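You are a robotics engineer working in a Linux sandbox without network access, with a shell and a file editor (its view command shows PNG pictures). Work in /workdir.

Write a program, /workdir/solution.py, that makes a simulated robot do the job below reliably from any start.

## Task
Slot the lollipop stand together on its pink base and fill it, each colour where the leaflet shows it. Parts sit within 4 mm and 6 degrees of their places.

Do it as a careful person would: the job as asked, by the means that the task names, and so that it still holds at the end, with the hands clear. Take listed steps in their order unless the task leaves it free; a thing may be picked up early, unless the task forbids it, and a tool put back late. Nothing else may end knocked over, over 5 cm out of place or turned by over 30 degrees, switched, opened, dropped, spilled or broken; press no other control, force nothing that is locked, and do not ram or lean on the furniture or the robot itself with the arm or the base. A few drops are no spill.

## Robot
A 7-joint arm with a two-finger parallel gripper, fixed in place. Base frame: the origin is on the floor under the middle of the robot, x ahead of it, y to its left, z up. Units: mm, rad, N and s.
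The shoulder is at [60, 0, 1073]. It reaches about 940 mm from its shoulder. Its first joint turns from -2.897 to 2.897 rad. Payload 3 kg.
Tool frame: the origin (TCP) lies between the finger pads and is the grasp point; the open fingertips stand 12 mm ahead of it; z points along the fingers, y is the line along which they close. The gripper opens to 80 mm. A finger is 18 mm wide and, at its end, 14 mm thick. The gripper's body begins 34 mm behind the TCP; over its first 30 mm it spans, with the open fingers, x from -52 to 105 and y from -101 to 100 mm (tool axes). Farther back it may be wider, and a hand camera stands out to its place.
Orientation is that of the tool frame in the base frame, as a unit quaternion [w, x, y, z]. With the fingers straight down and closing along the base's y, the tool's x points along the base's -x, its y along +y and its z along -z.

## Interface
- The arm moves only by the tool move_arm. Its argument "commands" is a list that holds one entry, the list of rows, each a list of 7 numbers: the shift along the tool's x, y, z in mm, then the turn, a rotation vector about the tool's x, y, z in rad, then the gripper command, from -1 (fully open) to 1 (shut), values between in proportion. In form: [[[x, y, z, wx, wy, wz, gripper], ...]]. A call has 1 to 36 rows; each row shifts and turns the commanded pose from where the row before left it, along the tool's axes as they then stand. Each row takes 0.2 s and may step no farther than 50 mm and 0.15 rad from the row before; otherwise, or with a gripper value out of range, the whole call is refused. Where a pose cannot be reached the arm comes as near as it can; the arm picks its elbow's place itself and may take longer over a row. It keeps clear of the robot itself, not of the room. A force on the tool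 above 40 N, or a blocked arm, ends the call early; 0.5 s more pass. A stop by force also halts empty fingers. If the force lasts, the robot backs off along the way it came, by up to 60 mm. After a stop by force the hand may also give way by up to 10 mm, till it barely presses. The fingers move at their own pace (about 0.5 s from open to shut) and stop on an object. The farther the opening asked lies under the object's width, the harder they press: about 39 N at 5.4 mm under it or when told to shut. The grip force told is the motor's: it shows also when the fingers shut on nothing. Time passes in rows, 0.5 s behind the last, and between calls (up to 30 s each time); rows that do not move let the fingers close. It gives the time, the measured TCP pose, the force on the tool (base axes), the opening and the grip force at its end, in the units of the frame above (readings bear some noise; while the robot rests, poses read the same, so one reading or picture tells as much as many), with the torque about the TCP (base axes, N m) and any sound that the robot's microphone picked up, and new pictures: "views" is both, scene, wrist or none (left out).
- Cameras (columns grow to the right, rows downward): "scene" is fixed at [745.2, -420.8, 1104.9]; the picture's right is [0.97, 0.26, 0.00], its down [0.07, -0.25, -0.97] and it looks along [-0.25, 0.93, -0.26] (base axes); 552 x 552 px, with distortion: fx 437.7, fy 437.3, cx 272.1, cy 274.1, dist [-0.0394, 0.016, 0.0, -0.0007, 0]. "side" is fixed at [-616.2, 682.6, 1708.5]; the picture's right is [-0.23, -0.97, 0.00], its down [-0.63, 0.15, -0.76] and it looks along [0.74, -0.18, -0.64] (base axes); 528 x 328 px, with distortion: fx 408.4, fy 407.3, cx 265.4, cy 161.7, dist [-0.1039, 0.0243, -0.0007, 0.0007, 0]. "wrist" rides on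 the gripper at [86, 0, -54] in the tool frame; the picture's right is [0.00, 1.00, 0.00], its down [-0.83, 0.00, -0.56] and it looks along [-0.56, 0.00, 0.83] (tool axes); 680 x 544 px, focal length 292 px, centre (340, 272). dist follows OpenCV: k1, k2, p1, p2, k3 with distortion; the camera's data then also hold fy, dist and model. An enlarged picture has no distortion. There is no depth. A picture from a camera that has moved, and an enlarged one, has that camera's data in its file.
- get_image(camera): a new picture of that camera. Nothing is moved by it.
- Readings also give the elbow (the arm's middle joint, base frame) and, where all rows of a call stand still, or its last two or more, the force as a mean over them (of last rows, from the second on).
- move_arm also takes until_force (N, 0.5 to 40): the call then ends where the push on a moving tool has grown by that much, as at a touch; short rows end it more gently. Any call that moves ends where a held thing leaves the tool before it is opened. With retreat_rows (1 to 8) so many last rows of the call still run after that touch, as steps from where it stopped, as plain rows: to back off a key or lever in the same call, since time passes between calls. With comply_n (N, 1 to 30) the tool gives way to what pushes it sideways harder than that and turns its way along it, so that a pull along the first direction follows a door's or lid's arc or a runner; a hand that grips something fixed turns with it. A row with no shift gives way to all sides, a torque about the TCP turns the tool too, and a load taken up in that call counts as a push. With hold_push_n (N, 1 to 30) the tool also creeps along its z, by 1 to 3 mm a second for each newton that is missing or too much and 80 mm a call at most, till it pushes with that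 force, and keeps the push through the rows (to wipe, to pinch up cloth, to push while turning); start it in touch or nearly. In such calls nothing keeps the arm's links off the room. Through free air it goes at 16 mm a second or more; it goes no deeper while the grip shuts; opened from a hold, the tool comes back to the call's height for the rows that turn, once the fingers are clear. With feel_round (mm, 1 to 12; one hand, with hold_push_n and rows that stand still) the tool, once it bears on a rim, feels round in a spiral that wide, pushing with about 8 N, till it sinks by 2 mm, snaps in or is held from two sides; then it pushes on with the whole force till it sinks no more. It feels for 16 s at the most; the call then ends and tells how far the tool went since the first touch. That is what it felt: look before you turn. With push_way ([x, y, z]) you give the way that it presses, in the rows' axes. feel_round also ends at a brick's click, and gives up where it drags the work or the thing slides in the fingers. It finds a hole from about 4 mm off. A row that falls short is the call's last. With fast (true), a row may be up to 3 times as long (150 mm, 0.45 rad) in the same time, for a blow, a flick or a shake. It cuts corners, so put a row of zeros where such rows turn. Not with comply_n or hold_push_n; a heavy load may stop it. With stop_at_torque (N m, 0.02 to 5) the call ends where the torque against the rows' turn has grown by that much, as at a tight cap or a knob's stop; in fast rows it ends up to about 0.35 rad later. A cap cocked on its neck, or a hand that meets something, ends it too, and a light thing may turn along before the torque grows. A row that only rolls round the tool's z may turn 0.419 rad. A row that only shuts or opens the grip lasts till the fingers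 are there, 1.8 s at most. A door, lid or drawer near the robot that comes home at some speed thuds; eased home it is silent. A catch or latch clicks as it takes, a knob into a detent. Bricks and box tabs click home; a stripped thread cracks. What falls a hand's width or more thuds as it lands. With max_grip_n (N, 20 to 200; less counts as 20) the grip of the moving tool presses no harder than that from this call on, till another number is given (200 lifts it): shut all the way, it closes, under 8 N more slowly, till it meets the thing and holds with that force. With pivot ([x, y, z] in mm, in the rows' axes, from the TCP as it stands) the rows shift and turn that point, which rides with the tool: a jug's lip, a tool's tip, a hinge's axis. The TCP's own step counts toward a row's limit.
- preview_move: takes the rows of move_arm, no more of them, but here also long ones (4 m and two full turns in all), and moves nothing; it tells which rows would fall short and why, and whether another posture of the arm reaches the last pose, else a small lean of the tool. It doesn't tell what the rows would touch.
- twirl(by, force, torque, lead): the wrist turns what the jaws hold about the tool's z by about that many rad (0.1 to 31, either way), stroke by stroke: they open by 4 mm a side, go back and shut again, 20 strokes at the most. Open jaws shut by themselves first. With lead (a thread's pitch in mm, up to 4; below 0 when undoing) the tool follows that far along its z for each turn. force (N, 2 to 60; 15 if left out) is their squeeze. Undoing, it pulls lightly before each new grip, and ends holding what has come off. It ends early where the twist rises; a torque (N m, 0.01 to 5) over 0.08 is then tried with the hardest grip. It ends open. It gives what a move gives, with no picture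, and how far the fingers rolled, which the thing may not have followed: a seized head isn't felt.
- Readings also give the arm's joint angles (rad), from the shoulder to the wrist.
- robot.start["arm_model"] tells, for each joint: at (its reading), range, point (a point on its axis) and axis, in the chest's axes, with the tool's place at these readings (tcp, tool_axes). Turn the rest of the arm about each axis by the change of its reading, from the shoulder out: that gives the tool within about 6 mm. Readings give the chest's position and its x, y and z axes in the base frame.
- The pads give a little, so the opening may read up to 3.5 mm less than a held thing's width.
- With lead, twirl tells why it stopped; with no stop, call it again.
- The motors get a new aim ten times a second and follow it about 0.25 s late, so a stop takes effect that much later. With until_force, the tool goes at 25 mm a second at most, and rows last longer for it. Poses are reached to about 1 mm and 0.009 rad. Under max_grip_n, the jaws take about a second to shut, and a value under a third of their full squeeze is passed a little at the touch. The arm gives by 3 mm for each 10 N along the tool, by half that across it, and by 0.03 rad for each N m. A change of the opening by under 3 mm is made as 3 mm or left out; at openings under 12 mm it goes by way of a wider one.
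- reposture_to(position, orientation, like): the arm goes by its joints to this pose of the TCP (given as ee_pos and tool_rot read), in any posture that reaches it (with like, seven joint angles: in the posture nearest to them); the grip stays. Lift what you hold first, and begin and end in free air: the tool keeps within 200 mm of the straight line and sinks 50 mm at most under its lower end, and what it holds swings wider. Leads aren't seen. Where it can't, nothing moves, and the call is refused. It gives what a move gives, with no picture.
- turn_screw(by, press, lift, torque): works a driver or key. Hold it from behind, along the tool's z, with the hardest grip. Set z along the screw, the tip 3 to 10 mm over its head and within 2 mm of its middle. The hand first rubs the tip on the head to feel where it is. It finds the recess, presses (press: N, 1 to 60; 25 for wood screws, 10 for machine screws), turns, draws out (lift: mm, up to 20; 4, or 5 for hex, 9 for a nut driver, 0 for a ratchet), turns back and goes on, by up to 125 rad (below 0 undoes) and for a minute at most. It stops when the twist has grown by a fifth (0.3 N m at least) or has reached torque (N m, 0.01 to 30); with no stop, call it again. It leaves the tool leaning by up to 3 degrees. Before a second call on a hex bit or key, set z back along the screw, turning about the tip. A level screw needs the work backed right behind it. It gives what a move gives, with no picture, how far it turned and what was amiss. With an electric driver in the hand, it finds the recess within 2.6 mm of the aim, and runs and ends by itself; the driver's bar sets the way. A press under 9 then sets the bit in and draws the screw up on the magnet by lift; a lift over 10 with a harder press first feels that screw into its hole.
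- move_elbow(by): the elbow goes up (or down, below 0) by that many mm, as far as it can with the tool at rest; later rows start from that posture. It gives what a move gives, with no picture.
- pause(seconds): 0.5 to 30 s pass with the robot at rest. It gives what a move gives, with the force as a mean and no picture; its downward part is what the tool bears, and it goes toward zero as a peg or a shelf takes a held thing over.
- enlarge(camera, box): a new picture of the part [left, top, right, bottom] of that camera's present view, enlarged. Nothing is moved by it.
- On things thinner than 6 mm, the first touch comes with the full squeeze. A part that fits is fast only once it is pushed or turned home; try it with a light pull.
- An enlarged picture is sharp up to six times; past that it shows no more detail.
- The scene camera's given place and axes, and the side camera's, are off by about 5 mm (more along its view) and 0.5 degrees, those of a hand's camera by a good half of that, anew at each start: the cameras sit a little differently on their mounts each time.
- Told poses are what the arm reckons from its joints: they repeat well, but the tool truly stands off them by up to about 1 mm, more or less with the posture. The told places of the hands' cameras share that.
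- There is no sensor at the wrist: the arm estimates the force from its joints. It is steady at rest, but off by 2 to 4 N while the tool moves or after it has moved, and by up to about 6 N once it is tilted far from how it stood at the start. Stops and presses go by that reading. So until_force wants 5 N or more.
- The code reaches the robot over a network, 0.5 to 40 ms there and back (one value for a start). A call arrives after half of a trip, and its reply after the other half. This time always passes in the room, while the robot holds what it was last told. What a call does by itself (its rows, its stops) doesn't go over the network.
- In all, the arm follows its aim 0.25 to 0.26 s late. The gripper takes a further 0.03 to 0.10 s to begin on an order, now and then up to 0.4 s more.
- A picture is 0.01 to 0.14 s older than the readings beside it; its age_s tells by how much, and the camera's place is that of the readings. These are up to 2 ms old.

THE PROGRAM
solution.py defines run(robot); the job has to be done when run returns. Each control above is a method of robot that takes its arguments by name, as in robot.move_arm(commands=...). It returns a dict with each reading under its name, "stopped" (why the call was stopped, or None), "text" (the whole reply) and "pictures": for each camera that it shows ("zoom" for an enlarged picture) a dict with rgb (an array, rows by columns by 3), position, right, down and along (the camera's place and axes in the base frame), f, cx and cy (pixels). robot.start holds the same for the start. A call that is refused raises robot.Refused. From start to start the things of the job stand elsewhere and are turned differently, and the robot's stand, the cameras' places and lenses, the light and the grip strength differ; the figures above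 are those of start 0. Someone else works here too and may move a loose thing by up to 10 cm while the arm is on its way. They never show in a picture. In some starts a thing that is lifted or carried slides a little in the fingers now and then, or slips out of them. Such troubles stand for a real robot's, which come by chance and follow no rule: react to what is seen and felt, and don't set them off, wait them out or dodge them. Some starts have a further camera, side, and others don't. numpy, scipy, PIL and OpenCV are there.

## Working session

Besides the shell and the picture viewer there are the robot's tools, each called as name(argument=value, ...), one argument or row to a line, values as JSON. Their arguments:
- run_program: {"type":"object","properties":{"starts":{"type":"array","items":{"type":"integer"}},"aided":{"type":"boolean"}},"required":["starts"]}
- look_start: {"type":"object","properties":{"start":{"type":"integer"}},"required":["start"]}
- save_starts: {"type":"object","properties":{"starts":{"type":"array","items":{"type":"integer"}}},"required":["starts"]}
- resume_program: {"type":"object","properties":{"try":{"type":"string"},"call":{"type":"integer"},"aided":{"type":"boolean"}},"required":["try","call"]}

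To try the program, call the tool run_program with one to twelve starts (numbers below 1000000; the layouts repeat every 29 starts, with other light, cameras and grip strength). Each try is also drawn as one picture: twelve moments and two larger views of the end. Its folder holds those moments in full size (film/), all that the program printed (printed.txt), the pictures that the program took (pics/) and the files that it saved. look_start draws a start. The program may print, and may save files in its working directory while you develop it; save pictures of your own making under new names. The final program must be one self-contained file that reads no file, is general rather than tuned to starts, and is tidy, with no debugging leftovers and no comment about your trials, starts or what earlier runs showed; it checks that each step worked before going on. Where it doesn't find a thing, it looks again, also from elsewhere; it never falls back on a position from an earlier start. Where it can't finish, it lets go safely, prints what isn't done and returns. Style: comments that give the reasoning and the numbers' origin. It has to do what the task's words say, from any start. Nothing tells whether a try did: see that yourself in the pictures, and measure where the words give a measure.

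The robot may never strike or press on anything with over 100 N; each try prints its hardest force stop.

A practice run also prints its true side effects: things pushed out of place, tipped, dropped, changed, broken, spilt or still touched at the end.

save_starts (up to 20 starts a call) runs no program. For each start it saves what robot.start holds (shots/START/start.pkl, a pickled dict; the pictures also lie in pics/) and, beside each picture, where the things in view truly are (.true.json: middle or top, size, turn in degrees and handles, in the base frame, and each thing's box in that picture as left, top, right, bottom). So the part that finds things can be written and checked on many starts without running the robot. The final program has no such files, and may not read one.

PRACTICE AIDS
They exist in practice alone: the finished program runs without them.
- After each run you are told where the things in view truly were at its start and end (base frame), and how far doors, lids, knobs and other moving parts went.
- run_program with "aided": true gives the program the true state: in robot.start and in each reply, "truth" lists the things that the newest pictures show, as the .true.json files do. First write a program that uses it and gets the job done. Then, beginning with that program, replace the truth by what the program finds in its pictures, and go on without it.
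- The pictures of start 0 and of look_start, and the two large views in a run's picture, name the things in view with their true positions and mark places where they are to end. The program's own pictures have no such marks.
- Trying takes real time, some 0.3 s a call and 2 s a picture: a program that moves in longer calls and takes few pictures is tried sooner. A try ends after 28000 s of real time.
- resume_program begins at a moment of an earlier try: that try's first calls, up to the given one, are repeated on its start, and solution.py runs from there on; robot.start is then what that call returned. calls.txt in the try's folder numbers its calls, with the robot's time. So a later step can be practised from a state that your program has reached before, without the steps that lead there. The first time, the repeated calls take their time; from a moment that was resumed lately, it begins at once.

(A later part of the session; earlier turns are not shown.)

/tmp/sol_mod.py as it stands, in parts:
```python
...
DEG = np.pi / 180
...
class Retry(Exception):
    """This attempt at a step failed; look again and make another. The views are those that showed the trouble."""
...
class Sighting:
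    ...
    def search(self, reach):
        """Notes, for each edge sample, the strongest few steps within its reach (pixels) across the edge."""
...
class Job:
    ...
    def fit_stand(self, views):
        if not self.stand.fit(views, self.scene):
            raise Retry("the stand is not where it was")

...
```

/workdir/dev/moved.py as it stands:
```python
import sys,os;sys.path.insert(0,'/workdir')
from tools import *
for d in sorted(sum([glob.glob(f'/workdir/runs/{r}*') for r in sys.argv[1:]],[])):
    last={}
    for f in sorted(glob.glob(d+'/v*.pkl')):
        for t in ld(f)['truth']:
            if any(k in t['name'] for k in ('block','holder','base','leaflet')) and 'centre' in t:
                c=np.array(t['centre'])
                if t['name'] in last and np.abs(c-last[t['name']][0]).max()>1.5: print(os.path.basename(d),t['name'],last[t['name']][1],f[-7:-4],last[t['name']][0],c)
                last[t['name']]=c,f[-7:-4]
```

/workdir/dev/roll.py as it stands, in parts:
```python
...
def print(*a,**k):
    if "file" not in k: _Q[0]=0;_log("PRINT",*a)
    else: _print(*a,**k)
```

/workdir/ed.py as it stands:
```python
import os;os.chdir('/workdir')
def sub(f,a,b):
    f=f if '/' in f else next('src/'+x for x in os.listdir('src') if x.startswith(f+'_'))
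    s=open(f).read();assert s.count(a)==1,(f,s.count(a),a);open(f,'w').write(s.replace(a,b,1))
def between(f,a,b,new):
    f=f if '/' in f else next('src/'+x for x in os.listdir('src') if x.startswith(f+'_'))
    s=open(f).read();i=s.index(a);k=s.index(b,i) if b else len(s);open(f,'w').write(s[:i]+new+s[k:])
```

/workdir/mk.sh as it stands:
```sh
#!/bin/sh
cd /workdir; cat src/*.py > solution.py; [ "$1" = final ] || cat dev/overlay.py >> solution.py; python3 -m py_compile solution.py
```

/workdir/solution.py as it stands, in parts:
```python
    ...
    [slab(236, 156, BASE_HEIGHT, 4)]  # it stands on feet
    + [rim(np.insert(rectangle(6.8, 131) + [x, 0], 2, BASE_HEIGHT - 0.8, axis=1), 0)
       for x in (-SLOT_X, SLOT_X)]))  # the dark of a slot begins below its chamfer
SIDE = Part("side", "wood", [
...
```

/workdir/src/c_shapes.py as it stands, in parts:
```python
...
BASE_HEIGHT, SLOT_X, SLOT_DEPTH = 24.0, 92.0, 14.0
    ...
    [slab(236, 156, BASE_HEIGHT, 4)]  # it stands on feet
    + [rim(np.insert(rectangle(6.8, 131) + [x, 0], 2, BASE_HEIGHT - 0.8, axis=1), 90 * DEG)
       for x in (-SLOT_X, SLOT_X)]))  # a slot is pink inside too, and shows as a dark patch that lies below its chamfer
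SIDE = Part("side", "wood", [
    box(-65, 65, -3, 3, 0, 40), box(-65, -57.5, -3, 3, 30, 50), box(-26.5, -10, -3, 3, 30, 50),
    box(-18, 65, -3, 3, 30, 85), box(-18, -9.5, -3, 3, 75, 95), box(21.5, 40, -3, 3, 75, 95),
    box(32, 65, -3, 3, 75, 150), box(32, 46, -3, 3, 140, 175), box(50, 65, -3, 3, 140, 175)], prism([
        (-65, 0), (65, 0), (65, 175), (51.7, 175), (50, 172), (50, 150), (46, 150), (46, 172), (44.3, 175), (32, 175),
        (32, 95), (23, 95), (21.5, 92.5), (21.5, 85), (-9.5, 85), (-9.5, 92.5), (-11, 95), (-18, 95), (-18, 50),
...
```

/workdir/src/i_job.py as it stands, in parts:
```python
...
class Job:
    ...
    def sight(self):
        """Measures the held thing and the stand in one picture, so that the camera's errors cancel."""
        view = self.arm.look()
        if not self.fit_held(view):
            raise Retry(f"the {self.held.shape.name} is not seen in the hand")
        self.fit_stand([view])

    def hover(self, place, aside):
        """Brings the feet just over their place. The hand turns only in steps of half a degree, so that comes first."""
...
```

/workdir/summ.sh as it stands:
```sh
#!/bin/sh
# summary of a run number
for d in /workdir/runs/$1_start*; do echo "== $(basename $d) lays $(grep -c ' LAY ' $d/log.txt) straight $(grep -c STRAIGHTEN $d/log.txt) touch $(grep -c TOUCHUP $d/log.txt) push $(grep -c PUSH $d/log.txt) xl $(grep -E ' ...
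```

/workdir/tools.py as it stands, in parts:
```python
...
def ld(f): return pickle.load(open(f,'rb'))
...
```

```bash
cd /workdir && cat > /tmp/e3.py <<'EOF'
import sys; sys.path.insert(0,'/workdir')
from ed import *
sub('c','''BASE_HEIGHT - 0.8, axis=1), 90 * DEG)
       for x in (-SLOT_X, SLOT_X)]))  # a slot is pink inside too, and shows as a dark patch that lies below its chamfer''','''BASE_HEIGHT - 0.8, axis=1), 0)
       for x in (-SLOT_X, SLOT_X)]))  # the dark of a slot begins below its chamfer''')
sub('i','''            raise Retry(f"the {self.held.shape.name} is not seen in the hand")
        self.fit_stand([view])
''','''            raise Retry(f"the {self.held.shape.name} is not seen in the hand")
        if self.held.shape is not SIDE:  # it hides its slot, and its own edge would be taken for the slot's
            self.fit_stand([view])
''')
EOF
python3 /tmp/e3.py; python3 - <<'EOF'
import glob,re,numpy as np
res=[];fails=[]
for f in sorted(glob.glob('/workdir/runs/03?_start*/log.txt')+glob.glob('/workdir/runs/04[0-35]_start*/log.txt')):
    cur=None
    for l in open(f):
        if ' SEAT ' in l: cur=[] if 'side' in l else None; name=l.split()[-2]
        elif cur is not None and 'stand v' in l: cur.append(float(re.search(r' d \[\s*(\S+)',l)[1]))
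        elif cur and ' hover ' in l: hv=np.mean([float(x) for x in re.findall(r'\[\s*(\S+)',l)[:2]])+cur[-1]
        elif cur and ' lower ' in l:
            a=[np.array(x.split(),float) for x in re.findall(r'\[(.*?)\]',l)[:2]]; m=np.mean(a,0)
            if m[2]<7: res.append((m[0]+cur[-1]-cur[0],hv-cur[0],name=='left')); cur=None
            else: fails.append(round(m[0]+cur[-1]-cur[0],1))
r=np.array(res);print(len(r),'seated x vs first view',np.percentile(r[:,0],[0,5,50,95,100]).round(1),'hover x that went in',np.percentile(r[:,1],[0,5,50,95,100]).round(1));print('failed at',sorted(map(float,fails)))
EOF
```

```text
144 seated x vs first view [-0.8 -0.3  0.3  0.8  1. ] hover x that went in [-1.3 -0.7  0.   0.9  3.5]
failed at [-5.4, -4.8, -4.1, -3.4, -3.2, -3.2, -2.4, 2.6, 3.0, 3.4, 3.5, 3.7, 7.4]
```

```bash
cd /workdir && python3 - <<'EOF'
from ed import *
sub('i','''        if self.held.shape is not SIDE:  # it hides its slot, and its own edge would be taken for the slot's
''','''        if self.held.shape is not SIDE:  # a side this low hides its slot, so the measurement from higher up stands
''')
EOF
python3 dev/lint.py && ./mk.sh
```

```text
unused {'rim'}
unknown attr set()
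long [] lines 2065
```

run_program(
  starts=[1015,1016,1017,1018,1019,1020,1021,1022,1023,1024,1025,1026],
  aided=true,
)

```text
start 1015: the program ran to its end; ended at 690 s after 503 calls; force stops 0; side effects: none; picture: runs/046_start1015/film.png
truly, at the start (base frame, mm): stand base middle [500.0, 665.0, 752.0], turned -141.0 degrees; stepped side middle [228.0, 791.0, 833.0], turned -31.0 degrees; stepped side middle [319.0, 787.0, 833.0], turned 149.0 degrees; drilled rail middle [182.0, 617.0, 751.0], turned -21.0 degrees; drilled rail middle [372.0, 390.0, 751.0], turned 115.0 degrees; header card middle [240.0, 732.0, 792.0], turned -31.0 degrees; red lollipop middle [503.0, 304.0, 748.0], turned -5.0 degrees; yellow lollipop middle [703.0, 412.0, 748.0], turned -129.0 degrees; green lollipop middle [438.0, 459.0, 748.0], turned -178.0 degrees; green lollipop middle [580.0, 202.0, 748.0], turned -98.0 degrees; red lollipop middle [597.0, 572.0, 748.0], turned 46.0 degrees; yellow lollipop middle [527.0, 427.0, 748.0], turned 100.0 degrees; drilled block middle [608.0, 326.0, 754.0], turned -45.0 degrees
truly, at the end (base frame, mm): stand base middle [501.0, 665.0, 752.0], turned -141.0 degrees; stepped side middle [428.0, 608.0, 837.0], turned 129.0 degrees; stepped side middle [572.0, 723.0, 837.0], turned 129.0 degrees; drilled rail middle [496.0, 671.0, 841.0], turned -141.0 degrees; drilled rail middle [526.0, 633.0, 796.0], turned 39.0 degrees; header card middle [471.0, 703.0, 934.0], turned 39.0 degrees; red lollipop middle [494.0, 673.0, 881.0], turned 180.0 degrees; yellow lollipop middle [525.0, 637.0, 836.0], turned -180.0 degrees; green lollipop middle [451.0, 639.0, 881.0], turned 179.0 degrees; green lollipop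 middle [568.0, 671.0, 836.0], turned -176.0 degrees; red lollipop middle [481.0, 600.0, 836.0], turned 163.0 degrees; yellow lollipop middle [539.0, 709.0, 881.0], turned -149.0 degrees; drilled block middle [608.0, 326.0, 754.0], turned -45.0 degrees; leaflet middle [874.0, 514.0, 873.0], turned -51.0 degrees
t 689.6 calls 503 pics 162 cpu 76

start 1016: the program ran to its end; ended at 740 s after 516 calls; force stops 0; side effects: none; picture: runs/046_start1016/film.png
truly, at the start (base frame, mm): stand base middle [284.0, 536.0, 752.0], turned -48.0 degrees; stepped side middle [91.0, 779.0, 833.0], turned -11.0 degrees; stepped side middle [178.0, 808.0, 833.0], turned 169.0 degrees; drilled rail middle [-17.0, 590.0, 751.0], turned 132.0 degrees; drilled rail middle [272.0, 247.0, 751.0], turned -58.0 degrees; header card middle [122.0, 729.0, 792.0], turned -11.0 degrees; red lollipop middle [612.0, 357.0, 748.0], turned 59.0 degrees; yellow lollipop middle [77.0, 490.0, 748.0], turned 35.0 degrees; green lollipop middle [497.0, 340.0, 748.0], turned -172.0 degrees; green lollipop middle [213.0, 435.0, 748.0], turned -132.0 degrees; red lollipop middle [505.0, 452.0, 748.0], turned 58.0 degrees; yellow lollipop middle [445.0, 149.0, 748.0], turned -84.0 degrees; drilled block middle [396.0, 325.0, 754.0], turned -45.0 degrees
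truly, at the end (base frame, mm): stand base middle [284.0, 536.0, 752.0], turned -48.0 degrees; stepped side middle [222.0, 605.0, 837.0], turned 42.0 degrees; stepped side middle [346.0, 469.0, 837.0], turned 42.0 degrees; drilled rail middle [253.0, 509.0, 796.0], turned 132.0 degrees; drilled rail middle [289.0, 541.0, 841.0], turned 132.0 degrees; header card middle [319.0, 570.0, 934.0], turned -48.0 degrees; red lollipop middle [291.0, 543.0, 881.0], turned 133.0 degrees; yellow lollipop middle [255.0, 510.0, 836.0], turned -166.0 degrees; green lollipop middle [292.0, 470.0, 836.0], turned -162.0 degrees; green lollipop middle [253.0, 585.0, 881.0], turned 119.0 degrees; red lollipop middle [218.0, 552.0, 836.0], turned 57.0 degrees; yellow lollipop middle [324.0, 498.0, 881.0], turned 106.0 degrees; drilled block middle [396.0, 325.0, 754.0], turned -45.0 degrees; leaflet middle [623.0, 606.0, 873.0], turned -48.0 degrees
t 740.5 calls 516 pics 156 cpu 78

start 1017: the program ran to its end; ended at 747 s after 535 calls; force stops 0; side effects: none; picture: runs/046_start1017/film.png
truly, at the start (base frame, mm): stand base middle [400.0, 499.0, 752.0], turned -46.0 degrees; stepped side middle [210.0, 765.0, 833.0], turned -28.0 degrees; stepped side middle [301.0, 767.0, 833.0], turned 152.0 degrees; drilled rail middle [124.0, 619.0, 751.0], turned -21.0 degrees; drilled rail middle [291.0, 383.0, 751.0], turned -43.0 degrees; header card middle [225.0, 707.0, 792.0], turned -28.0 degrees; red lollipop middle [585.0, 464.0, 748.0], turned 95.0 degrees; yellow lollipop middle [616.0, 117.0, 749.0], turned 8.0 degrees; green lollipop middle [691.0, 333.0, 748.0], turned -141.0 degrees; green lollipop middle [389.0, 246.0, 748.0], turned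 93.0 degrees; red lollipop middle [624.0, 412.0, 748.0], turned -76.0 degrees; yellow lollipop middle [511.0, 185.0, 748.0], turned -15.0 degrees; drilled block middle [573.0, 290.0, 754.0], turned -45.0 degrees; panel holder middle [245.0, 746.0, 753.0], turned -28.0 degrees
truly, at the end (base frame, mm): stand base middle [400.0, 499.0, 752.0], turned -46.0 degrees; stepped side middle [336.0, 566.0, 837.0], turned 44.0 degrees; stepped side middle [464.0, 434.0, 837.0], turned 44.0 degrees; drilled rail middle [405.0, 505.0, 841.0], turned -46.0 degrees; drilled rail middle [370.0, 471.0, 796.0], turned -46.0 degrees; header card middle [435.0, 534.0, 934.0], turned -46.0 degrees; red lollipop middle [407.0, 507.0, 881.0], turned 143.0 degrees; yellow lollipop middle [372.0, 474.0, 836.0], turned -79.0 degrees; green lollipop middle [411.0, 434.0, 836.0], turned -167.0 degrees; green lollipop middle [368.0, 547.0, 881.0], turned 164.0 degrees; red lollipop middle [333.0, 514.0, 836.0], turned 153.0 degrees; yellow lollipop middle [446.0, 467.0, 881.0], turned 178.0 degrees; drilled block middle [573.0, 290.0, 754.0], turned -45.0 degrees; leaflet middle [767.0, 500.0, 873.0], turned -46.0 degrees
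Trying again: the yellow lollipop is not where it was
t 747.4 calls 535 pics 163 cpu 90

start 1018: the program ran to its end; ended at 865 s after 601 calls; force stops 0; side effects: none; picture: runs/046_start1018/film.png
truly, at the start (base frame, mm): stand base middle [578.0, 456.0, 752.0], turned -44.0 degrees; stepped side middle [333.0, 643.0, 833.0], turned -13.0 degrees; stepped side middle [421.0, 668.0, 833.0], turned 167.0 degrees; drilled rail middle [221.0, 539.0, 751.0], turned 130.0 degrees; drilled rail middle [502.0, 335.0, 751.0], turned -41.0 degrees; header card middle [362.0, 591.0, 792.0], turned -13.0 degrees; red lollipop middle [671.0, 142.0, 748.0], turned 43.0 degrees; yellow lollipop middle [485.0, 247.0, 749.0], turned 17.0 degrees; green lollipop middle [867.0, 148.0, 748.0], turned 134.0 degrees; green lollipop middle [847.0, 233.0, 748.0], turned 173.0 degrees; red lollipop middle [588.0, 157.0, 748.0], turned 41.0 degrees; yellow lollipop middle [729.0, 370.0, 748.0], turned -74.0 degrees; drilled block middle [714.0, 219.0, 754.0], turned -45.0 degrees
truly, at the end (base frame, mm): stand base middle [578.0, 456.0, 752.0], turned -44.0 degrees; stepped side middle [512.0, 520.0, 837.0], turned 46.0 degrees; stepped side middle [645.0, 393.0, 837.0], turned 46.0 degrees; drilled rail middle [583.0, 461.0, 841.0], turned 136.0 degrees; drilled rail middle [550.0, 427.0, 796.0], turned -44.0 degrees; header card middle [612.0, 492.0, 934.0], turned 136.0 degrees; red lollipop middle [585.0, 463.0, 881.0], turned 100.0 degrees; yellow lollipop middle [552.0, 429.0, 836.0], turned -112.0 degrees; green lollipop middle [593.0, 390.0, 836.0], turned 179.0 degrees; green lollipop middle [545.0, 502.0, 881.0], turned 148.0 degrees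; red lollipop middle [512.0, 467.0, 836.0], turned 92.0 degrees; yellow lollipop middle [627.0, 424.0, 881.0], turned 153.0 degrees; drilled block middle [714.0, 219.0, 754.0], turned -45.0 degrees
Trying again: the yellow lollipop is not where it was
t 864.7 calls 601 pics 180 cpu 110

start 1019: the program ran to its end; ended at 736 s after 515 calls; force stops 0; side effects: none; picture: runs/046_start1019/film.png
truly, at the start (base frame, mm): stand base middle [399.0, 555.0, 752.0], turned -47.0 degrees; stepped side middle [171.0, 763.0, 833.0], turned -45.0 degrees; stepped side middle [259.0, 738.0, 833.0], turned 135.0 degrees; drilled rail middle [41.0, 733.0, 751.0], turned 145.0 degrees; drilled rail middle [193.0, 548.0, 751.0], turned 148.0 degrees; header card middle [169.0, 703.0, 792.0], turned -45.0 degrees; red lollipop middle [604.0, 455.0, 748.0], turned -160.0 degrees; yellow lollipop middle [612.0, 326.0, 793.0], turned -19.0 degrees; green lollipop middle [266.0, 405.0, 749.0], turned -38.0 degrees; green lollipop middle [615.0, 208.0, 748.0], turned 110.0 degrees; red lollipop middle [593.0, 204.0, 749.0], turned 34.0 degrees; yellow lollipop middle [335.0, 345.0, 748.0], turned -100.0 degrees; drilled block middle [544.0, 341.0, 754.0], turned -36.0 degrees
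truly, at the end (base frame, mm): stand base middle [399.0, 555.0, 752.0], turned -47.0 degrees; stepped side middle [336.0, 623.0, 837.0], turned 43.0 degrees; stepped side middle [462.0, 488.0, 837.0], turned 43.0 degrees; drilled rail middle [404.0, 559.0, 841.0], turned 133.0 degrees; drilled rail middle [369.0, 527.0, 796.0], turned 133.0 degrees; header card middle [434.0, 587.0, 934.0], turned -47.0 degrees; red lollipop middle [406.0, 562.0, 881.0], turned 127.0 degrees; yellow lollipop middle [444.0, 521.0, 881.0], turned 7.0 degrees; green lollipop middle [409.0, 488.0, 836.0], turned 67.0 degrees; green lollipop middle [369.0, 602.0, 881.0], turned 132.0 degrees; red lollipop middle [333.0, 570.0, 836.0], turned 133.0 degrees; yellow lollipop middle [370.0, 529.0, 836.0], turned 110.0 degrees; drilled block middle [544.0, 341.0, 754.0], turned -36.0 degrees; leaflet middle [762.0, 528.0, 873.0], turned -46.0 degrees
Trying again: the red lollipop had to be pushed into the open
Trying again: the green lollipop is not where it was
Trying again: the red lollipop is not where it was
t 736.1 calls 515 pics 161 cpu 94

start 1020: the program ran to its end; ended at 813 s after 563 calls; force stops 0; side effects: none; picture: runs/046_start1020/film.png
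truly, at the start (base frame, mm): stand base middle [553.0, 371.0, 752.0], turned -49.0 degrees; stepped side middle [315.0, 567.0, 833.0], turned -29.0 degrees; stepped side middle [406.0, 566.0, 833.0], turned 151.0 degrees; drilled rail middle [191.0, 486.0, 751.0], turned -60.0 degrees; drilled rail middle [458.0, 268.0, 751.0], turned -48.0 degrees; header card middle [328.0, 509.0, 792.0], turned -29.0 degrees; red lollipop middle [728.0, 258.0, 748.0], turned 53.0 degrees; yellow lollipop middle [782.0, 267.0, 748.0], turned 84.0 degrees; green lollipop middle [324.0, 323.0, 748.0], turned -130.0 degrees; green lollipop middle [561.0, 117.0, 748.0], turned 15.0 degrees; red lollipop middle [912.0, 50.0, 748.0], turned 161.0 degrees; yellow lollipop middle [728.0, -21.0, 748.0], turned 0.0 degrees; drilled block middle [714.0, 148.0, 754.0], turned -45.0 degrees
truly, at the end (base frame, mm): stand base middle [553.0, 371.0, 752.0], turned -49.0 degrees; stepped side middle [494.0, 441.0, 837.0], turned 41.0 degrees; stepped side middle [614.0, 302.0, 837.0], turned 41.0 degrees; drilled rail middle [559.0, 376.0, 841.0], turned 131.0 degrees; drilled rail middle [523.0, 345.0, 796.0], turned 131.0 degrees; header card middle [590.0, 404.0, 934.0], turned 131.0 degrees; red lollipop middle [561.0, 378.0, 881.0], turned 115.0 degrees; yellow lollipop middle [525.0, 347.0, 836.0], turned 112.0 degrees; green lollipop middle [561.0, 305.0, 836.0], turned 167.0 degrees; green lollipop middle [526.0, 420.0, 881.0], turned 115.0 degrees; red lollipop middle [487.0, 390.0, 836.0], turned 110.0 degrees; yellow lollipop middle [598.0, 336.0, 881.0], turned 168.0 degrees; leaflet middle [864.0, 392.0, 873.0], turned -42.0 degrees; drilled block middle [714.0, 148.0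, 754.0], turned -45.0 degrees
t 812.5 calls 563 pics 167 cpu 94

start 1021: the program ran to its end; ended at 814 s after 568 calls; force stops 0; side effects: none; picture: runs/046_start1021/film.png
truly, at the start (base frame, mm): stand base middle [524.0, 496.0, 752.0], turned -38.0 degrees; stepped side middle [297.0, 711.0, 833.0], turned -20.0 degrees; stepped side middle [387.0, 724.0, 833.0], turned 160.0 degrees; drilled rail middle [194.0, 584.0, 751.0], turned 143.0 degrees; drilled rail middle [396.0, 430.0, 751.0], turned -49.0 degrees; header card middle [319.0, 655.0, 792.0], turned -20.0 degrees; red lollipop middle [680.0, 360.0, 748.0], turned -162.0 degrees; yellow lollipop middle [419.0, 290.0, 748.0], turned -61.0 degrees; green lollipop middle [575.0, 152.0, 748.0], turned -144.0 degrees; green lollipop middle [692.0, 69.0, 748.0], turned 128.0 degrees; red lollipop middle [538.0, 261.0, 748.0], turned -77.0 degrees; yellow lollipop middle [762.0, 422.0, 748.0], turned -123.0 degrees
truly, at the end (base frame, mm): stand base middle [524.0, 496.0, 752.0], turned -38.0 degrees; stepped side middle [452.0, 554.0, 837.0], turned 52.0 degrees; stepped side middle [597.0, 440.0, 837.0], turned 52.0 degrees; drilled rail middle [529.0, 502.0, 841.0], turned -38.0 degrees; drilled rail middle [499.0, 465.0, 796.0], turned 142.0 degrees; header card middle [554.0, 535.0, 934.0], turned -38.0 degrees; red lollipop middle [457.0, 501.0, 836.0], turned 107.0 degrees; yellow lollipop middle [501.0, 467.0, 836.0], turned 100.0 degrees; green lollipop middle [486.0, 540.0, 881.0], turned 97.0 degrees; green lollipop middle [544.0, 433.0, 836.0], turned -138.0 degrees; red lollipop middle [531.0, 504.0, 881.0], turned 113.0 degrees; yellow lollipop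 middle [575.0, 470.0, 881.0], turned -180.0 degrees; leaflet middle [838.0, 536.0, 873.0], turned -46.0 degrees; drilled block middle [679.0, 255.0, 754.0], turned -45.0 degrees
Trying again: the card has slid in the fingers
t 813.7 calls 568 pics 170 cpu 97

start 1022: the program ran to its end; ended at 909 s after 608 calls; force stops 0; side effects: none; picture: runs/046_start1022/film.png
truly, at the start (base frame, mm): stand base middle [559.0, 361.0, 752.0], turned -45.0 degrees; stepped side middle [377.0, 610.0, 833.0], turned -70.0 degrees; stepped side middle [447.0, 550.0, 833.0], turned 110.0 degrees; drilled rail middle [283.0, 435.0, 751.0], turned -54.0 degrees; drilled rail middle [441.0, 213.0, 751.0], turned 138.0 degrees; header card middle [350.0, 557.0, 792.0], turned -70.0 degrees; red lollipop middle [824.0, 206.0, 748.0], turned 140.0 degrees; yellow lollipop middle [668.0, 456.0, 748.0], turned -73.0 degrees; green lollipop middle [899.0, 137.0, 748.0], turned 100.0 degrees; green lollipop middle [450.0, 290.0, 748.0], turned -147.0 degrees; red lollipop middle [821.0, 21.0, 748.0], turned 124.0 degrees; yellow lollipop middle [560.0, 124.0, 748.0], turned 144.0 degrees; panel holder middle [391.0, 572.0, 753.0], turned -70.0 degrees
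truly, at the end (base frame, mm): stand base middle [559.0, 361.0, 752.0], turned -45.0 degrees; stepped side middle [494.0, 426.0, 837.0], turned 45.0 degrees; stepped side middle [624.0, 296.0, 837.0], turned 45.0 degrees; drilled rail middle [564.0, 366.0, 841.0], turned -45.0 degrees; drilled rail middle [530.0, 332.0, 796.0], turned -45.0 degrees; header card middle [593.0, 395.0, 934.0], turned 135.0 degrees; red lollipop middle [492.0, 374.0, 836.0], turned 122.0 degrees; yellow lollipop middle [606.0, 328.0, 881.0], turned 109.0 degrees; green lollipop middle [527.0, 408.0, 881.0], turned 120.0 degrees; green lollipop middle [571.0, 295.0, 836.0], turned 172.0 degrees; red lollipop middle [566.0, 368.0, 881.0], turned 152.0 degrees; yellow lollipop middle [532.0, 334.0, 836.0], turned 87.0 degrees; drilled block middle [714.0, 148.0, 754.0], turned -45.0 degrees; leaflet middle [947.0, 350.0, 873.0], turned -42.0 degrees
t 909.2 calls 608 pics 179 cpu 108

start 1023: the program ran to its end; ended at 669 s after 486 calls; force stops 0; side effects: none; picture: runs/046_start1023/film.png
truly, at the start (base frame, mm): stand base middle [433.0, 566.0, 752.0], turned 36.0 degrees; stepped side middle [163.0, 697.0, 833.0], turned -42.0 degrees; stepped side middle [252.0, 677.0, 833.0], turned 138.0 degrees; drilled rail middle [57.0, 590.0, 751.0], turned 141.0 degrees; drilled rail middle [310.0, 314.0, 751.0], turned -41.0 degrees; header card middle [164.0, 638.0, 792.0], turned -42.0 degrees; red lollipop middle [592.0, 333.0, 748.0], turned 62.0 degrees; yellow lollipop middle [570.0, 97.0, 748.0], turned 131.0 degrees; green lollipop middle [480.0, 170.0, 749.0], turned -17.0 degrees; green lollipop middle [502.0, 430.0, 748.0], turned 140.0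 degrees; red lollipop middle [413.0, 185.0, 748.0], turned 120.0 degrees; yellow lollipop middle [523.0, 108.0, 748.0], turned 176.0 degrees; drilled block middle [537.0, 255.0, 754.0], turned -45.0 degrees
truly, at the end (base frame, mm): stand base middle [433.0, 566.0, 752.0], turned 36.0 degrees; stepped side middle [358.0, 513.0, 837.0], turned 126.0 degrees; stepped side middle [507.0, 621.0, 837.0], turned 126.0 degrees; drilled rail middle [429.0, 572.0, 841.0], turned 36.0 degrees; drilled rail middle [457.0, 533.0, 796.0], turned -144.0 degrees; header card middle [405.0, 606.0, 934.0], turned -144.0 degrees; red lollipop middle [427.0, 574.0, 881.0], turned -171.0 degrees; yellow lollipop middle [473.0, 608.0, 881.0], turned -151.0 degrees; green lollipop middle [382.0, 542.0, 881.0], turned -166.0 degrees; green lollipop middle [501.0, 569.0, 836.0], turned -142.0 degrees; red lollipop middle [410.0, 503.0, 836.0], turned -157.0 degrees; yellow lollipop middle [456.0, 536.0, 836.0], turned -168.0 degrees; leaflet middle [796.0, 564.0, 873.0], turned -46.0 degrees; drilled block middle [537.0, 255.0, 754.0], turned -45.0 degrees
t 669.4 calls 486 pics 157 cpu 73

start 1024: the program ran to its end; ended at 817 s after 575 calls; force stops 0; side effects: none; picture: runs/046_start1024/film.png
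truly, at the start (base frame, mm): stand base middle [508.0, 601.0, 752.0], turned 52.0 degrees; stepped side middle [215.0, 724.0, 833.0], turned -13.0 degrees; stepped side middle [303.0, 749.0, 833.0], turned 167.0 degrees; drilled rail middle [146.0, 552.0, 751.0], turned 154.0 degrees; drilled rail middle [419.0, 414.0, 751.0], turned -25.0 degrees; header card middle [244.0, 672.0, 792.0], turned -13.0 degrees; red lollipop middle [714.0, 289.0, 748.0], turned -160.0 degrees; yellow lollipop middle [805.0, 173.0, 748.0], turned -124.0 degrees; green lollipop middle [483.0, 236.0, 748.0], turned 40.0 degrees; green lollipop middle [553.0, 428.0, 748.0], turned 28.0 degrees; red lollipop middle [620.0, 354.0, 748.0], turned 68.0 degrees; yellow lollipop middle [604.0, 99.0, 748.0], turned -80.0 degrees
truly, at the end (base frame, mm): stand base middle [508.0, 601.0, 752.0], turned 52.0 degrees; stepped side middle [450.0, 529.0, 837.0], turned 142.0 degrees; stepped side middle [564.0, 673.0, 837.0], turned 142.0 degrees; drilled rail middle [540.0, 576.0, 796.0], turned 52.0 degrees; drilled rail middle [502.0, 605.0, 841.0], turned 52.0 degrees; header card middle [469.0, 630.0, 934.0], turned -128.0 degrees; red lollipop middle [504.0, 534.0, 836.0], turned 164.0 degrees; yellow lollipop middle [538.0, 579.0, 836.0], turned -176.0 degrees; green lollipop middle [465.0, 563.0, 881.0], turned -176.0 degrees; green lollipop middle [573.0, 623.0, 836.0], turned -172.0 degrees; red lollipop middle [499.0, 607.0, 881.0], turned -165.0 degrees; yellow lollipop middle [535.0, 652.0, 881.0], turned -161.0 degrees; leaflet middle [861.0, 383.0, 873.0], turned -39.0 degrees
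t 817.0 calls 575 pics 176 cpu 100

start 1025: the program ran to its end; ended at 703 s after 503 calls; force stops 0; side effects: none; picture: runs/046_start1025/film.png
truly, at the start (base frame, mm): stand base middle [452.0, 605.0, 752.0], turned 46.0 degrees; stepped side middle [122.0, 717.0, 833.0], turned -48.0 degrees; stepped side middle [208.0, 686.0, 833.0], turned 132.0 degrees; drilled rail middle [-12.0, 645.0, 751.0], turned 148.0 degrees; drilled rail middle [279.0, 384.0, 751.0], turned -13.0 degrees; header card middle [116.0, 657.0, 792.0], turned -48.0 degrees; red lollipop middle [601.0, 108.0, 748.0], turned 117.0 degrees; yellow lollipop middle [457.0, 371.0, 748.0], turned -71.0 degrees; green lollipop middle [635.0, 324.0, 748.0], turned -179.0 degrees; green lollipop middle [459.0, 412.0, 748.0], turned -42.0 degrees; red lollipop middle [744.0, 221.0, 748.0], turned -175.0 degrees; yellow lollipop middle [410.0, 199.0, 748.0], turned -100.0 degrees; drilled block middle [537.0, 273.0, 754.0], turned -51.0 degrees
truly, at the end (base frame, mm): stand base middle [452.0, 605.0, 752.0], turned 46.0 degrees; stepped side middle [387.0, 540.0, 837.0], turned 136.0 degrees; stepped side middle [516.0, 671.0, 837.0], turned 136.0 degrees; drilled rail middle [447.0, 610.0, 841.0], turned -134.0 degrees; drilled rail middle [481.0, 577.0, 796.0], turned -134.0 degrees; header card middle [417.0, 639.0, 934.0], turned -134.0 degrees; red lollipop middle [440.0, 539.0, 836.0], turned -126.0 degrees; yellow lollipop middle [479.0, 579.0, 836.0], turned -134.0 degrees; green lollipop middle [519.0, 620.0, 836.0], turned 167.0 degrees; green lollipop middle [405.0, 573.0, 881.0], turned -119.0 degrees; red lollipop middle [444.0, 612.0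, 881.0], turned -174.0 degrees; yellow lollipop middle [483.0, 652.0, 881.0], turned -176.0 degrees; leaflet middle [791.0, 434.0, 873.0], turned -52.0 degrees; drilled block middle [537.0, 273.0, 754.0], turned -51.0 degrees
t 702.9 calls 503 pics 160 cpu 80

start 1026: the program ran to its end; ended at 946 s after 626 calls; force stops 0; side effects: none; picture: runs/046_start1026/film.png
truly, at the start (base frame, mm): stand base middle [453.0, 467.0, 752.0], turned -45.0 degrees; stepped side middle [210.0, 729.0, 833.0], turned -15.0 degrees; stepped side middle [299.0, 751.0, 833.0], turned 165.0 degrees; drilled rail middle [70.0, 654.0, 751.0], turned 147.0 degrees; drilled rail middle [304.0, 406.0, 751.0], turned -45.0 degrees; header card middle [237.0, 676.0, 792.0], turned -15.0 degrees; red lollipop middle [572.0, 110.0, 748.0], turned 150.0 degrees; yellow lollipop middle [397.0, 201.0, 745.0], turned 147.0 degrees; green lollipop middle [516.0, 611.0, 748.0], turned 152.0 degrees; green lollipop middle [756.0, 191.0, 748.0], turned 74.0 degrees; red lollipop middle [716.0, 326.0, 748.0], turned -136.0 degrees; yellow lollipop middle [638.0, 422.0, 748.0], turned 81.0 degrees; drilled block middle [608.0, 255.0, 754.0], turned -45.0 degrees
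truly, at the end (base frame, mm): stand base middle [463.0, 521.0, 752.0], turned -46.0 degrees; stepped side middle [400.0, 587.0, 837.0], turned 44.0 degrees; stepped side middle [528.0, 456.0, 837.0], turned 45.0 degrees; drilled rail middle [469.0, 527.0, 841.0], turned 134.0 degrees; drilled rail middle [435.0, 493.0, 796.0], turned -46.0 degrees; header card middle [498.0, 555.0, 934.0], turned -46.0 degrees; red lollipop middle [398.0, 535.0, 836.0], turned 113.0 degrees; yellow lollipop middle [510.0, 489.0, 881.0], turned 144.0 degrees; green lollipop middle [431.0, 569.0, 881.0], turned 124.0 degrees; green lollipop middle [475.0, 455.0, 836.0], turned -167.0 degrees; red lollipop middle [471.0, 529.0, 881.0], turned 120.0 degrees; yellow lollipop middle [437.0, 495.0, 836.0], turned 102.0 degrees; drilled block middle [608.0, 255.0, 754.0], turned -45.0 degrees
Trying again: the stand is not where it was
t 946.4 calls 626 pics 183 cpu 113
```

```bash
cd /workdir; ./summ.sh 046; python3 dev/moved.py 046; grep -B14 -A6 "PRINT Trying again: the stand" runs/046_start1026/log.txt | cut -c1-170
```

```text
== 046_start1015 lays 3 straight 0 touch 2 push 0 xl 0 surveys 1  [ste 0, ste 0, dri 0, dri 0, hea 0, red 5, yel 5, gre 5, gre 5, red 3, yel 5,]
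== 046_start1016 lays 1 straight 0 touch 3 push 0 xl 0 surveys 1  [ste 0, ste 0, dri 0, dri 0, hea 0, red 5, yel 5, gre 5, gre 5, red 5, yel 5,]
== 046_start1017 lays 2 straight 0 touch 2 push 0 xl 0 surveys 2  [ste 0, ste 0, dri 0, dri 0, hea 0, red 5, yel 5, gre 4, gre 5, red 5, yel 5,]
== 046_start1018 lays 4 straight 1 touch 4 push 0 xl 0 surveys 2  [ste 0, ste 0, dri 0, dri 0, hea 0, red 5, yel 5, gre 5, gre 5, red 5, yel 5,]
== 046_start1019 lays 2 straight 0 touch 0 push 1 xl 0 surveys 4  [ste 0, ste 0, dri 0, dri 0, hea 0, red 5, yel 5, gre 4, gre 5, red 5, yel 3,]
== 046_start1020 lays 3 straight 0 touch 2 push 0 xl 0 surveys 1  [ste 0, ste 0, dri 0, dri 0, hea 0, red 5, yel 5, gre 5, gre 5, red 4, yel 5,]
== 046_start1021 lays 2 straight 1 touch 3 push 0 xl 0 surveys 2  [ste 0, ste 0, dri 0, dri 0, hea 0, red 5, yel 5, gre 5, gre 5, red 5, yel 5,]
== 046_start1022 lays 5 straight 1 touch 0 push 0 xl 0 surveys 1  [ste 0, ste 0, dri 0, dri 0, hea 0, red 5, yel 5, gre 5, gre 5, red 5, yel 5,]
== 046_start1023 lays 2 straight 0 touch 2 push 0 xl 0 surveys 1  [ste 0, ste 0, dri 0, dri 0, hea 0, red 5, yel 5, gre 5, gre 5, red 5, yel 5,]
== 046_start1024 lays 3 straight 1 touch 2 push 0 xl 0 surveys 1  [ste 0, ste 0, dri 0, dri 0, hea 0, red 5, yel 5, gre 5, gre 5, red 5, yel 5,]
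== 046_start1025 lays 2 straight 4 touch 2 push 0 xl 0 surveys 1  [ste 0, ste 0, dri 0, dri 0, hea 0, red 4, yel 5, gre 5, gre 5, red 5, yel 5,]
== 046_start1026 lays 4 straight 1 touch 2 push 0 xl 0 surveys 2  [ste 0, ste 0, dri 0, dri 0, hea 0, red 5, yel 5, gre 5, gre 5, red 5, yel 5,]
046_start1021 panel holder 063 064 [334. 697. 753.] [333. 693. 753.]
046_start1026 stand base 016 017 [453. 467. 752.] [463. 521. 752.]
  200 c106     fit yellow 1 v [32] sup 0.94 col 0.86 n 54 d [-0.  -0.1 -0. ] [-0.  -0.1 -0. ] err [-0.1 -0.5  1.2] 81
  200 c106     fit yellow 1 v [32] sup 0.94 col 0.87 n 56 d [-0.1  0.   0.4] [0.1 1.  0. ] err [-0.1 -0.5  1.2] 81
  205 c111     held yellow v 34 sup 0.81 first 1.00/2 slid [-0.8 -0.1  0.1] [ 0.6 -2.5  0.7] err [-1.2 -0.1  1.2] 82 op 25.8
  222 c121     held yellow v 36 sup 0.90 first 0.92/2 slid [ 1.  -0.   0.2] [-0.2  0.8 -0.2] err [-0.2  0.1  0.8] 79 op 25.8
  228 c123    ! move_arm stopped in row 23: TOUCH {} [-2.2, 0.6, 3.1] 25.8
  229 c124 RELEASE [-2.   0.7  2.1]
  234 c127 laid True
  234 c127 TAKE side [208.7 729.4 745.9] cost 0.9 gap 47 rise 70 z [ -0.  -0. -10.] cpu 65
  245 c134     fit side 1 v [37] sup 0.94 col 0.97 n 421 d [ 0.2 -0.2  0.4] [-0.2  0.1 -0.1] err [-1.1  0.5  0.8] 0
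  248 c136     fit side 1 v [38] sup 0.98 col 0.91 n 417 d [-0.2  0.2  0.3] [-0.1  0.  -0.1] err [-1.2  0.8  1. ] 0
  253 c140     held side v 39 sup 0.73 first 0.73/1 slid [ 0.8  0.8 -0.4] [-0.2 -0.4 -0. ] err [-1.1  0.2  1. ] 0 op 32.7
  253 c140 SEAT left side
  259 c145     held side v 40 sup 0.97 first 0.97/1 slid [-0.2 -0.2  0.1] [-0.  -0.2  0. ] err [-1.3 -0.3  0.6] 0 op 32.7
  259 c145     stand v [40] share 0.01 n 117 d [-0. -0.  0.]
  259 c145 PRINT Trying again: the stand is not where it was
  266 c150     held side v 41 sup 0.97 first 0.97/1 slid [0.2 0.3 0.2] [-0.   0.2 -0. ] err [-1.4  0.1  0.4] 1 op 32.5
  274 c153    ! move_arm stopped in row 10: TOUCH {} [-0.5, 1.8, 1.7] 32.5
  275 c154 RELEASE [-0.6  1.6  1.4]
  280 c157 LOOK AGAIN
  297 c168     stand v [42, 43, 44] share 0.20 n 811 d [-0. -0.  0.]
  319 c181     fit base 1 v [42, 43, 44, 45, 46, 47] sup 0.07 col 0.97 n 1734 d [0.7 3.5 0. ] [-0.  -0.  -0.5] err [-11.  -50.7   0.3] 0
```

```bash
cd /workdir && grep -E " v 1[5-8] |v \[1[5-8]\]" runs/046_start1026/log.txt | cut -c1-120; python3 - <<'EOF'
from tools import *
for n in (15,16,17): D=ld(f'runs/046_start1026/v{n:03d}.pkl'); print(n,D['tool'][:3,3].round())
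EOF
grep -B2 -A3 STRAIGHTEN runs/046_start1025/log.txt | cut -c1-170 | head -30; grep -B8 "PRINT Trying again: the card" runs/046_start1021/log.txt | cut -c1-170
```

```text
   88 c45      held green  v 16 sup 0.94 first 0.80/2 slid [-0.8  0.4  0.8] [ 0.  -0.6 -0.1] err [-0.2  2.1  0.9] 79 op 
  116 c56      fit red lo 1 v [17] sup 0.76 col 0.98 n 74 d [-0.2  0.1  0.6] [ 0.4  0.5 -0.3] err [-0.8  0.4  1.6] 81
  116 c56      fit red lo 1 v [17] sup 0.76 col 0.98 n 74 d [-0.1  0.1  0.5] [ 0.3  0.3 -0. ] err [-0.8  0.4  1.6] 81
  119 c58      fit red lo 1 v [18] sup 0.74 col 0.92 n 66 d [0.2 0.3 0.3] [-0.4 -0.5 -0. ] err [-0.7  0.7  1.8] 81
  119 c58      fit red lo 1 v [18] sup 0.74 col 0.92 n 66 d [-0.   0.   0.5] [0. 0. 0.] err [-0.7  0.7  1.5] 81
15 [205. 543. 808.]
16 [205. 543. 808.]
17 [692. 347. 819.]
  654 c472     fit yellow 1 v [152] sup 1.00 col 0.80 n 32 d [-0.5 -1.8 -2.9] [ 1.7 -0.6  0.1] err [ 1.9 -1.6 -2.4] 5
  654 c472 TOUCHED [-0.3  4.2] (5,)
  654 c472 STRAIGHTEN left side
  654 c472 STRAIGHTEN left side
  654 c472 STRAIGHTEN left side
  654 c472 STRAIGHTEN left side
  654 c472 INSPECT
  668 c481     stand v [153, 154, 155] share 0.94 n 2754 d [ 0.2  0.6 -0. ] l[ 0.  -0.1  0. ]t0 r[-0.1  0.  -0. ]t0 f[0.4 0.4 0. ]t0 b[0.2 0.3 0.1]t0
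  668 c481     fit card 1 v [153, 154, 155] sup 0.73 col 0.71 n 490 d [ 0.1  0.2 -0. ] [ 0.1 -0.1 -0. ] err [-0.4 -0.6  0.3] 0
  341 c215     fit rail 1 v [53] sup 1.00 col 0.91 n 241 d [-0.1 -0.   0.1] [-0.1  0.2  0. ] err [-0.9 -0.2  0.5] 0
  341 c215 TAKE card [318.9 655.3 745.9] cost 1.0 gap 17 rise 65 z [  0.1  -0.  -10. ] cpu 58
  357 c224     fit card 1 v [54] sup 0.69 col 0.97 n 140 d [ 0.9 -0.8  0.4] [-0.  -0.3 -0.1] err [ 0.5 -0.4  0.2] 0
  357 c224     fit card 1 v [54] sup 0.67 col 0.96 n 142 d [ 1.  -0.9  3. ] [-0.2 -0.7 -0.1] err [ 0.6 -0.5  2.9] 0
  359 c226     fit card 1 v [55] sup 1.00 col 0.90 n 121 d [ 2.2 -0.7  1.1] [-0.2 -0.7 -0.1] err [ 2.8 -1.2  4. ] 0
  364 c232     held card v 58 sup 0.88 first 0.56/2 slid [-2.2  0.5  3.8] [-0.1 -2.1  0.1] err [ 0.1 -0.7  1.5] 0 op 2.6
  372 c235    ! move_arm stopped in row 10: TOUCH {} [1.8, 1.9, 1.0] 2.6
  373 c236 RELEASE [1.7 1.5 1. ]
  378 c239 PRINT Trying again: the card has slid in the fingers
```

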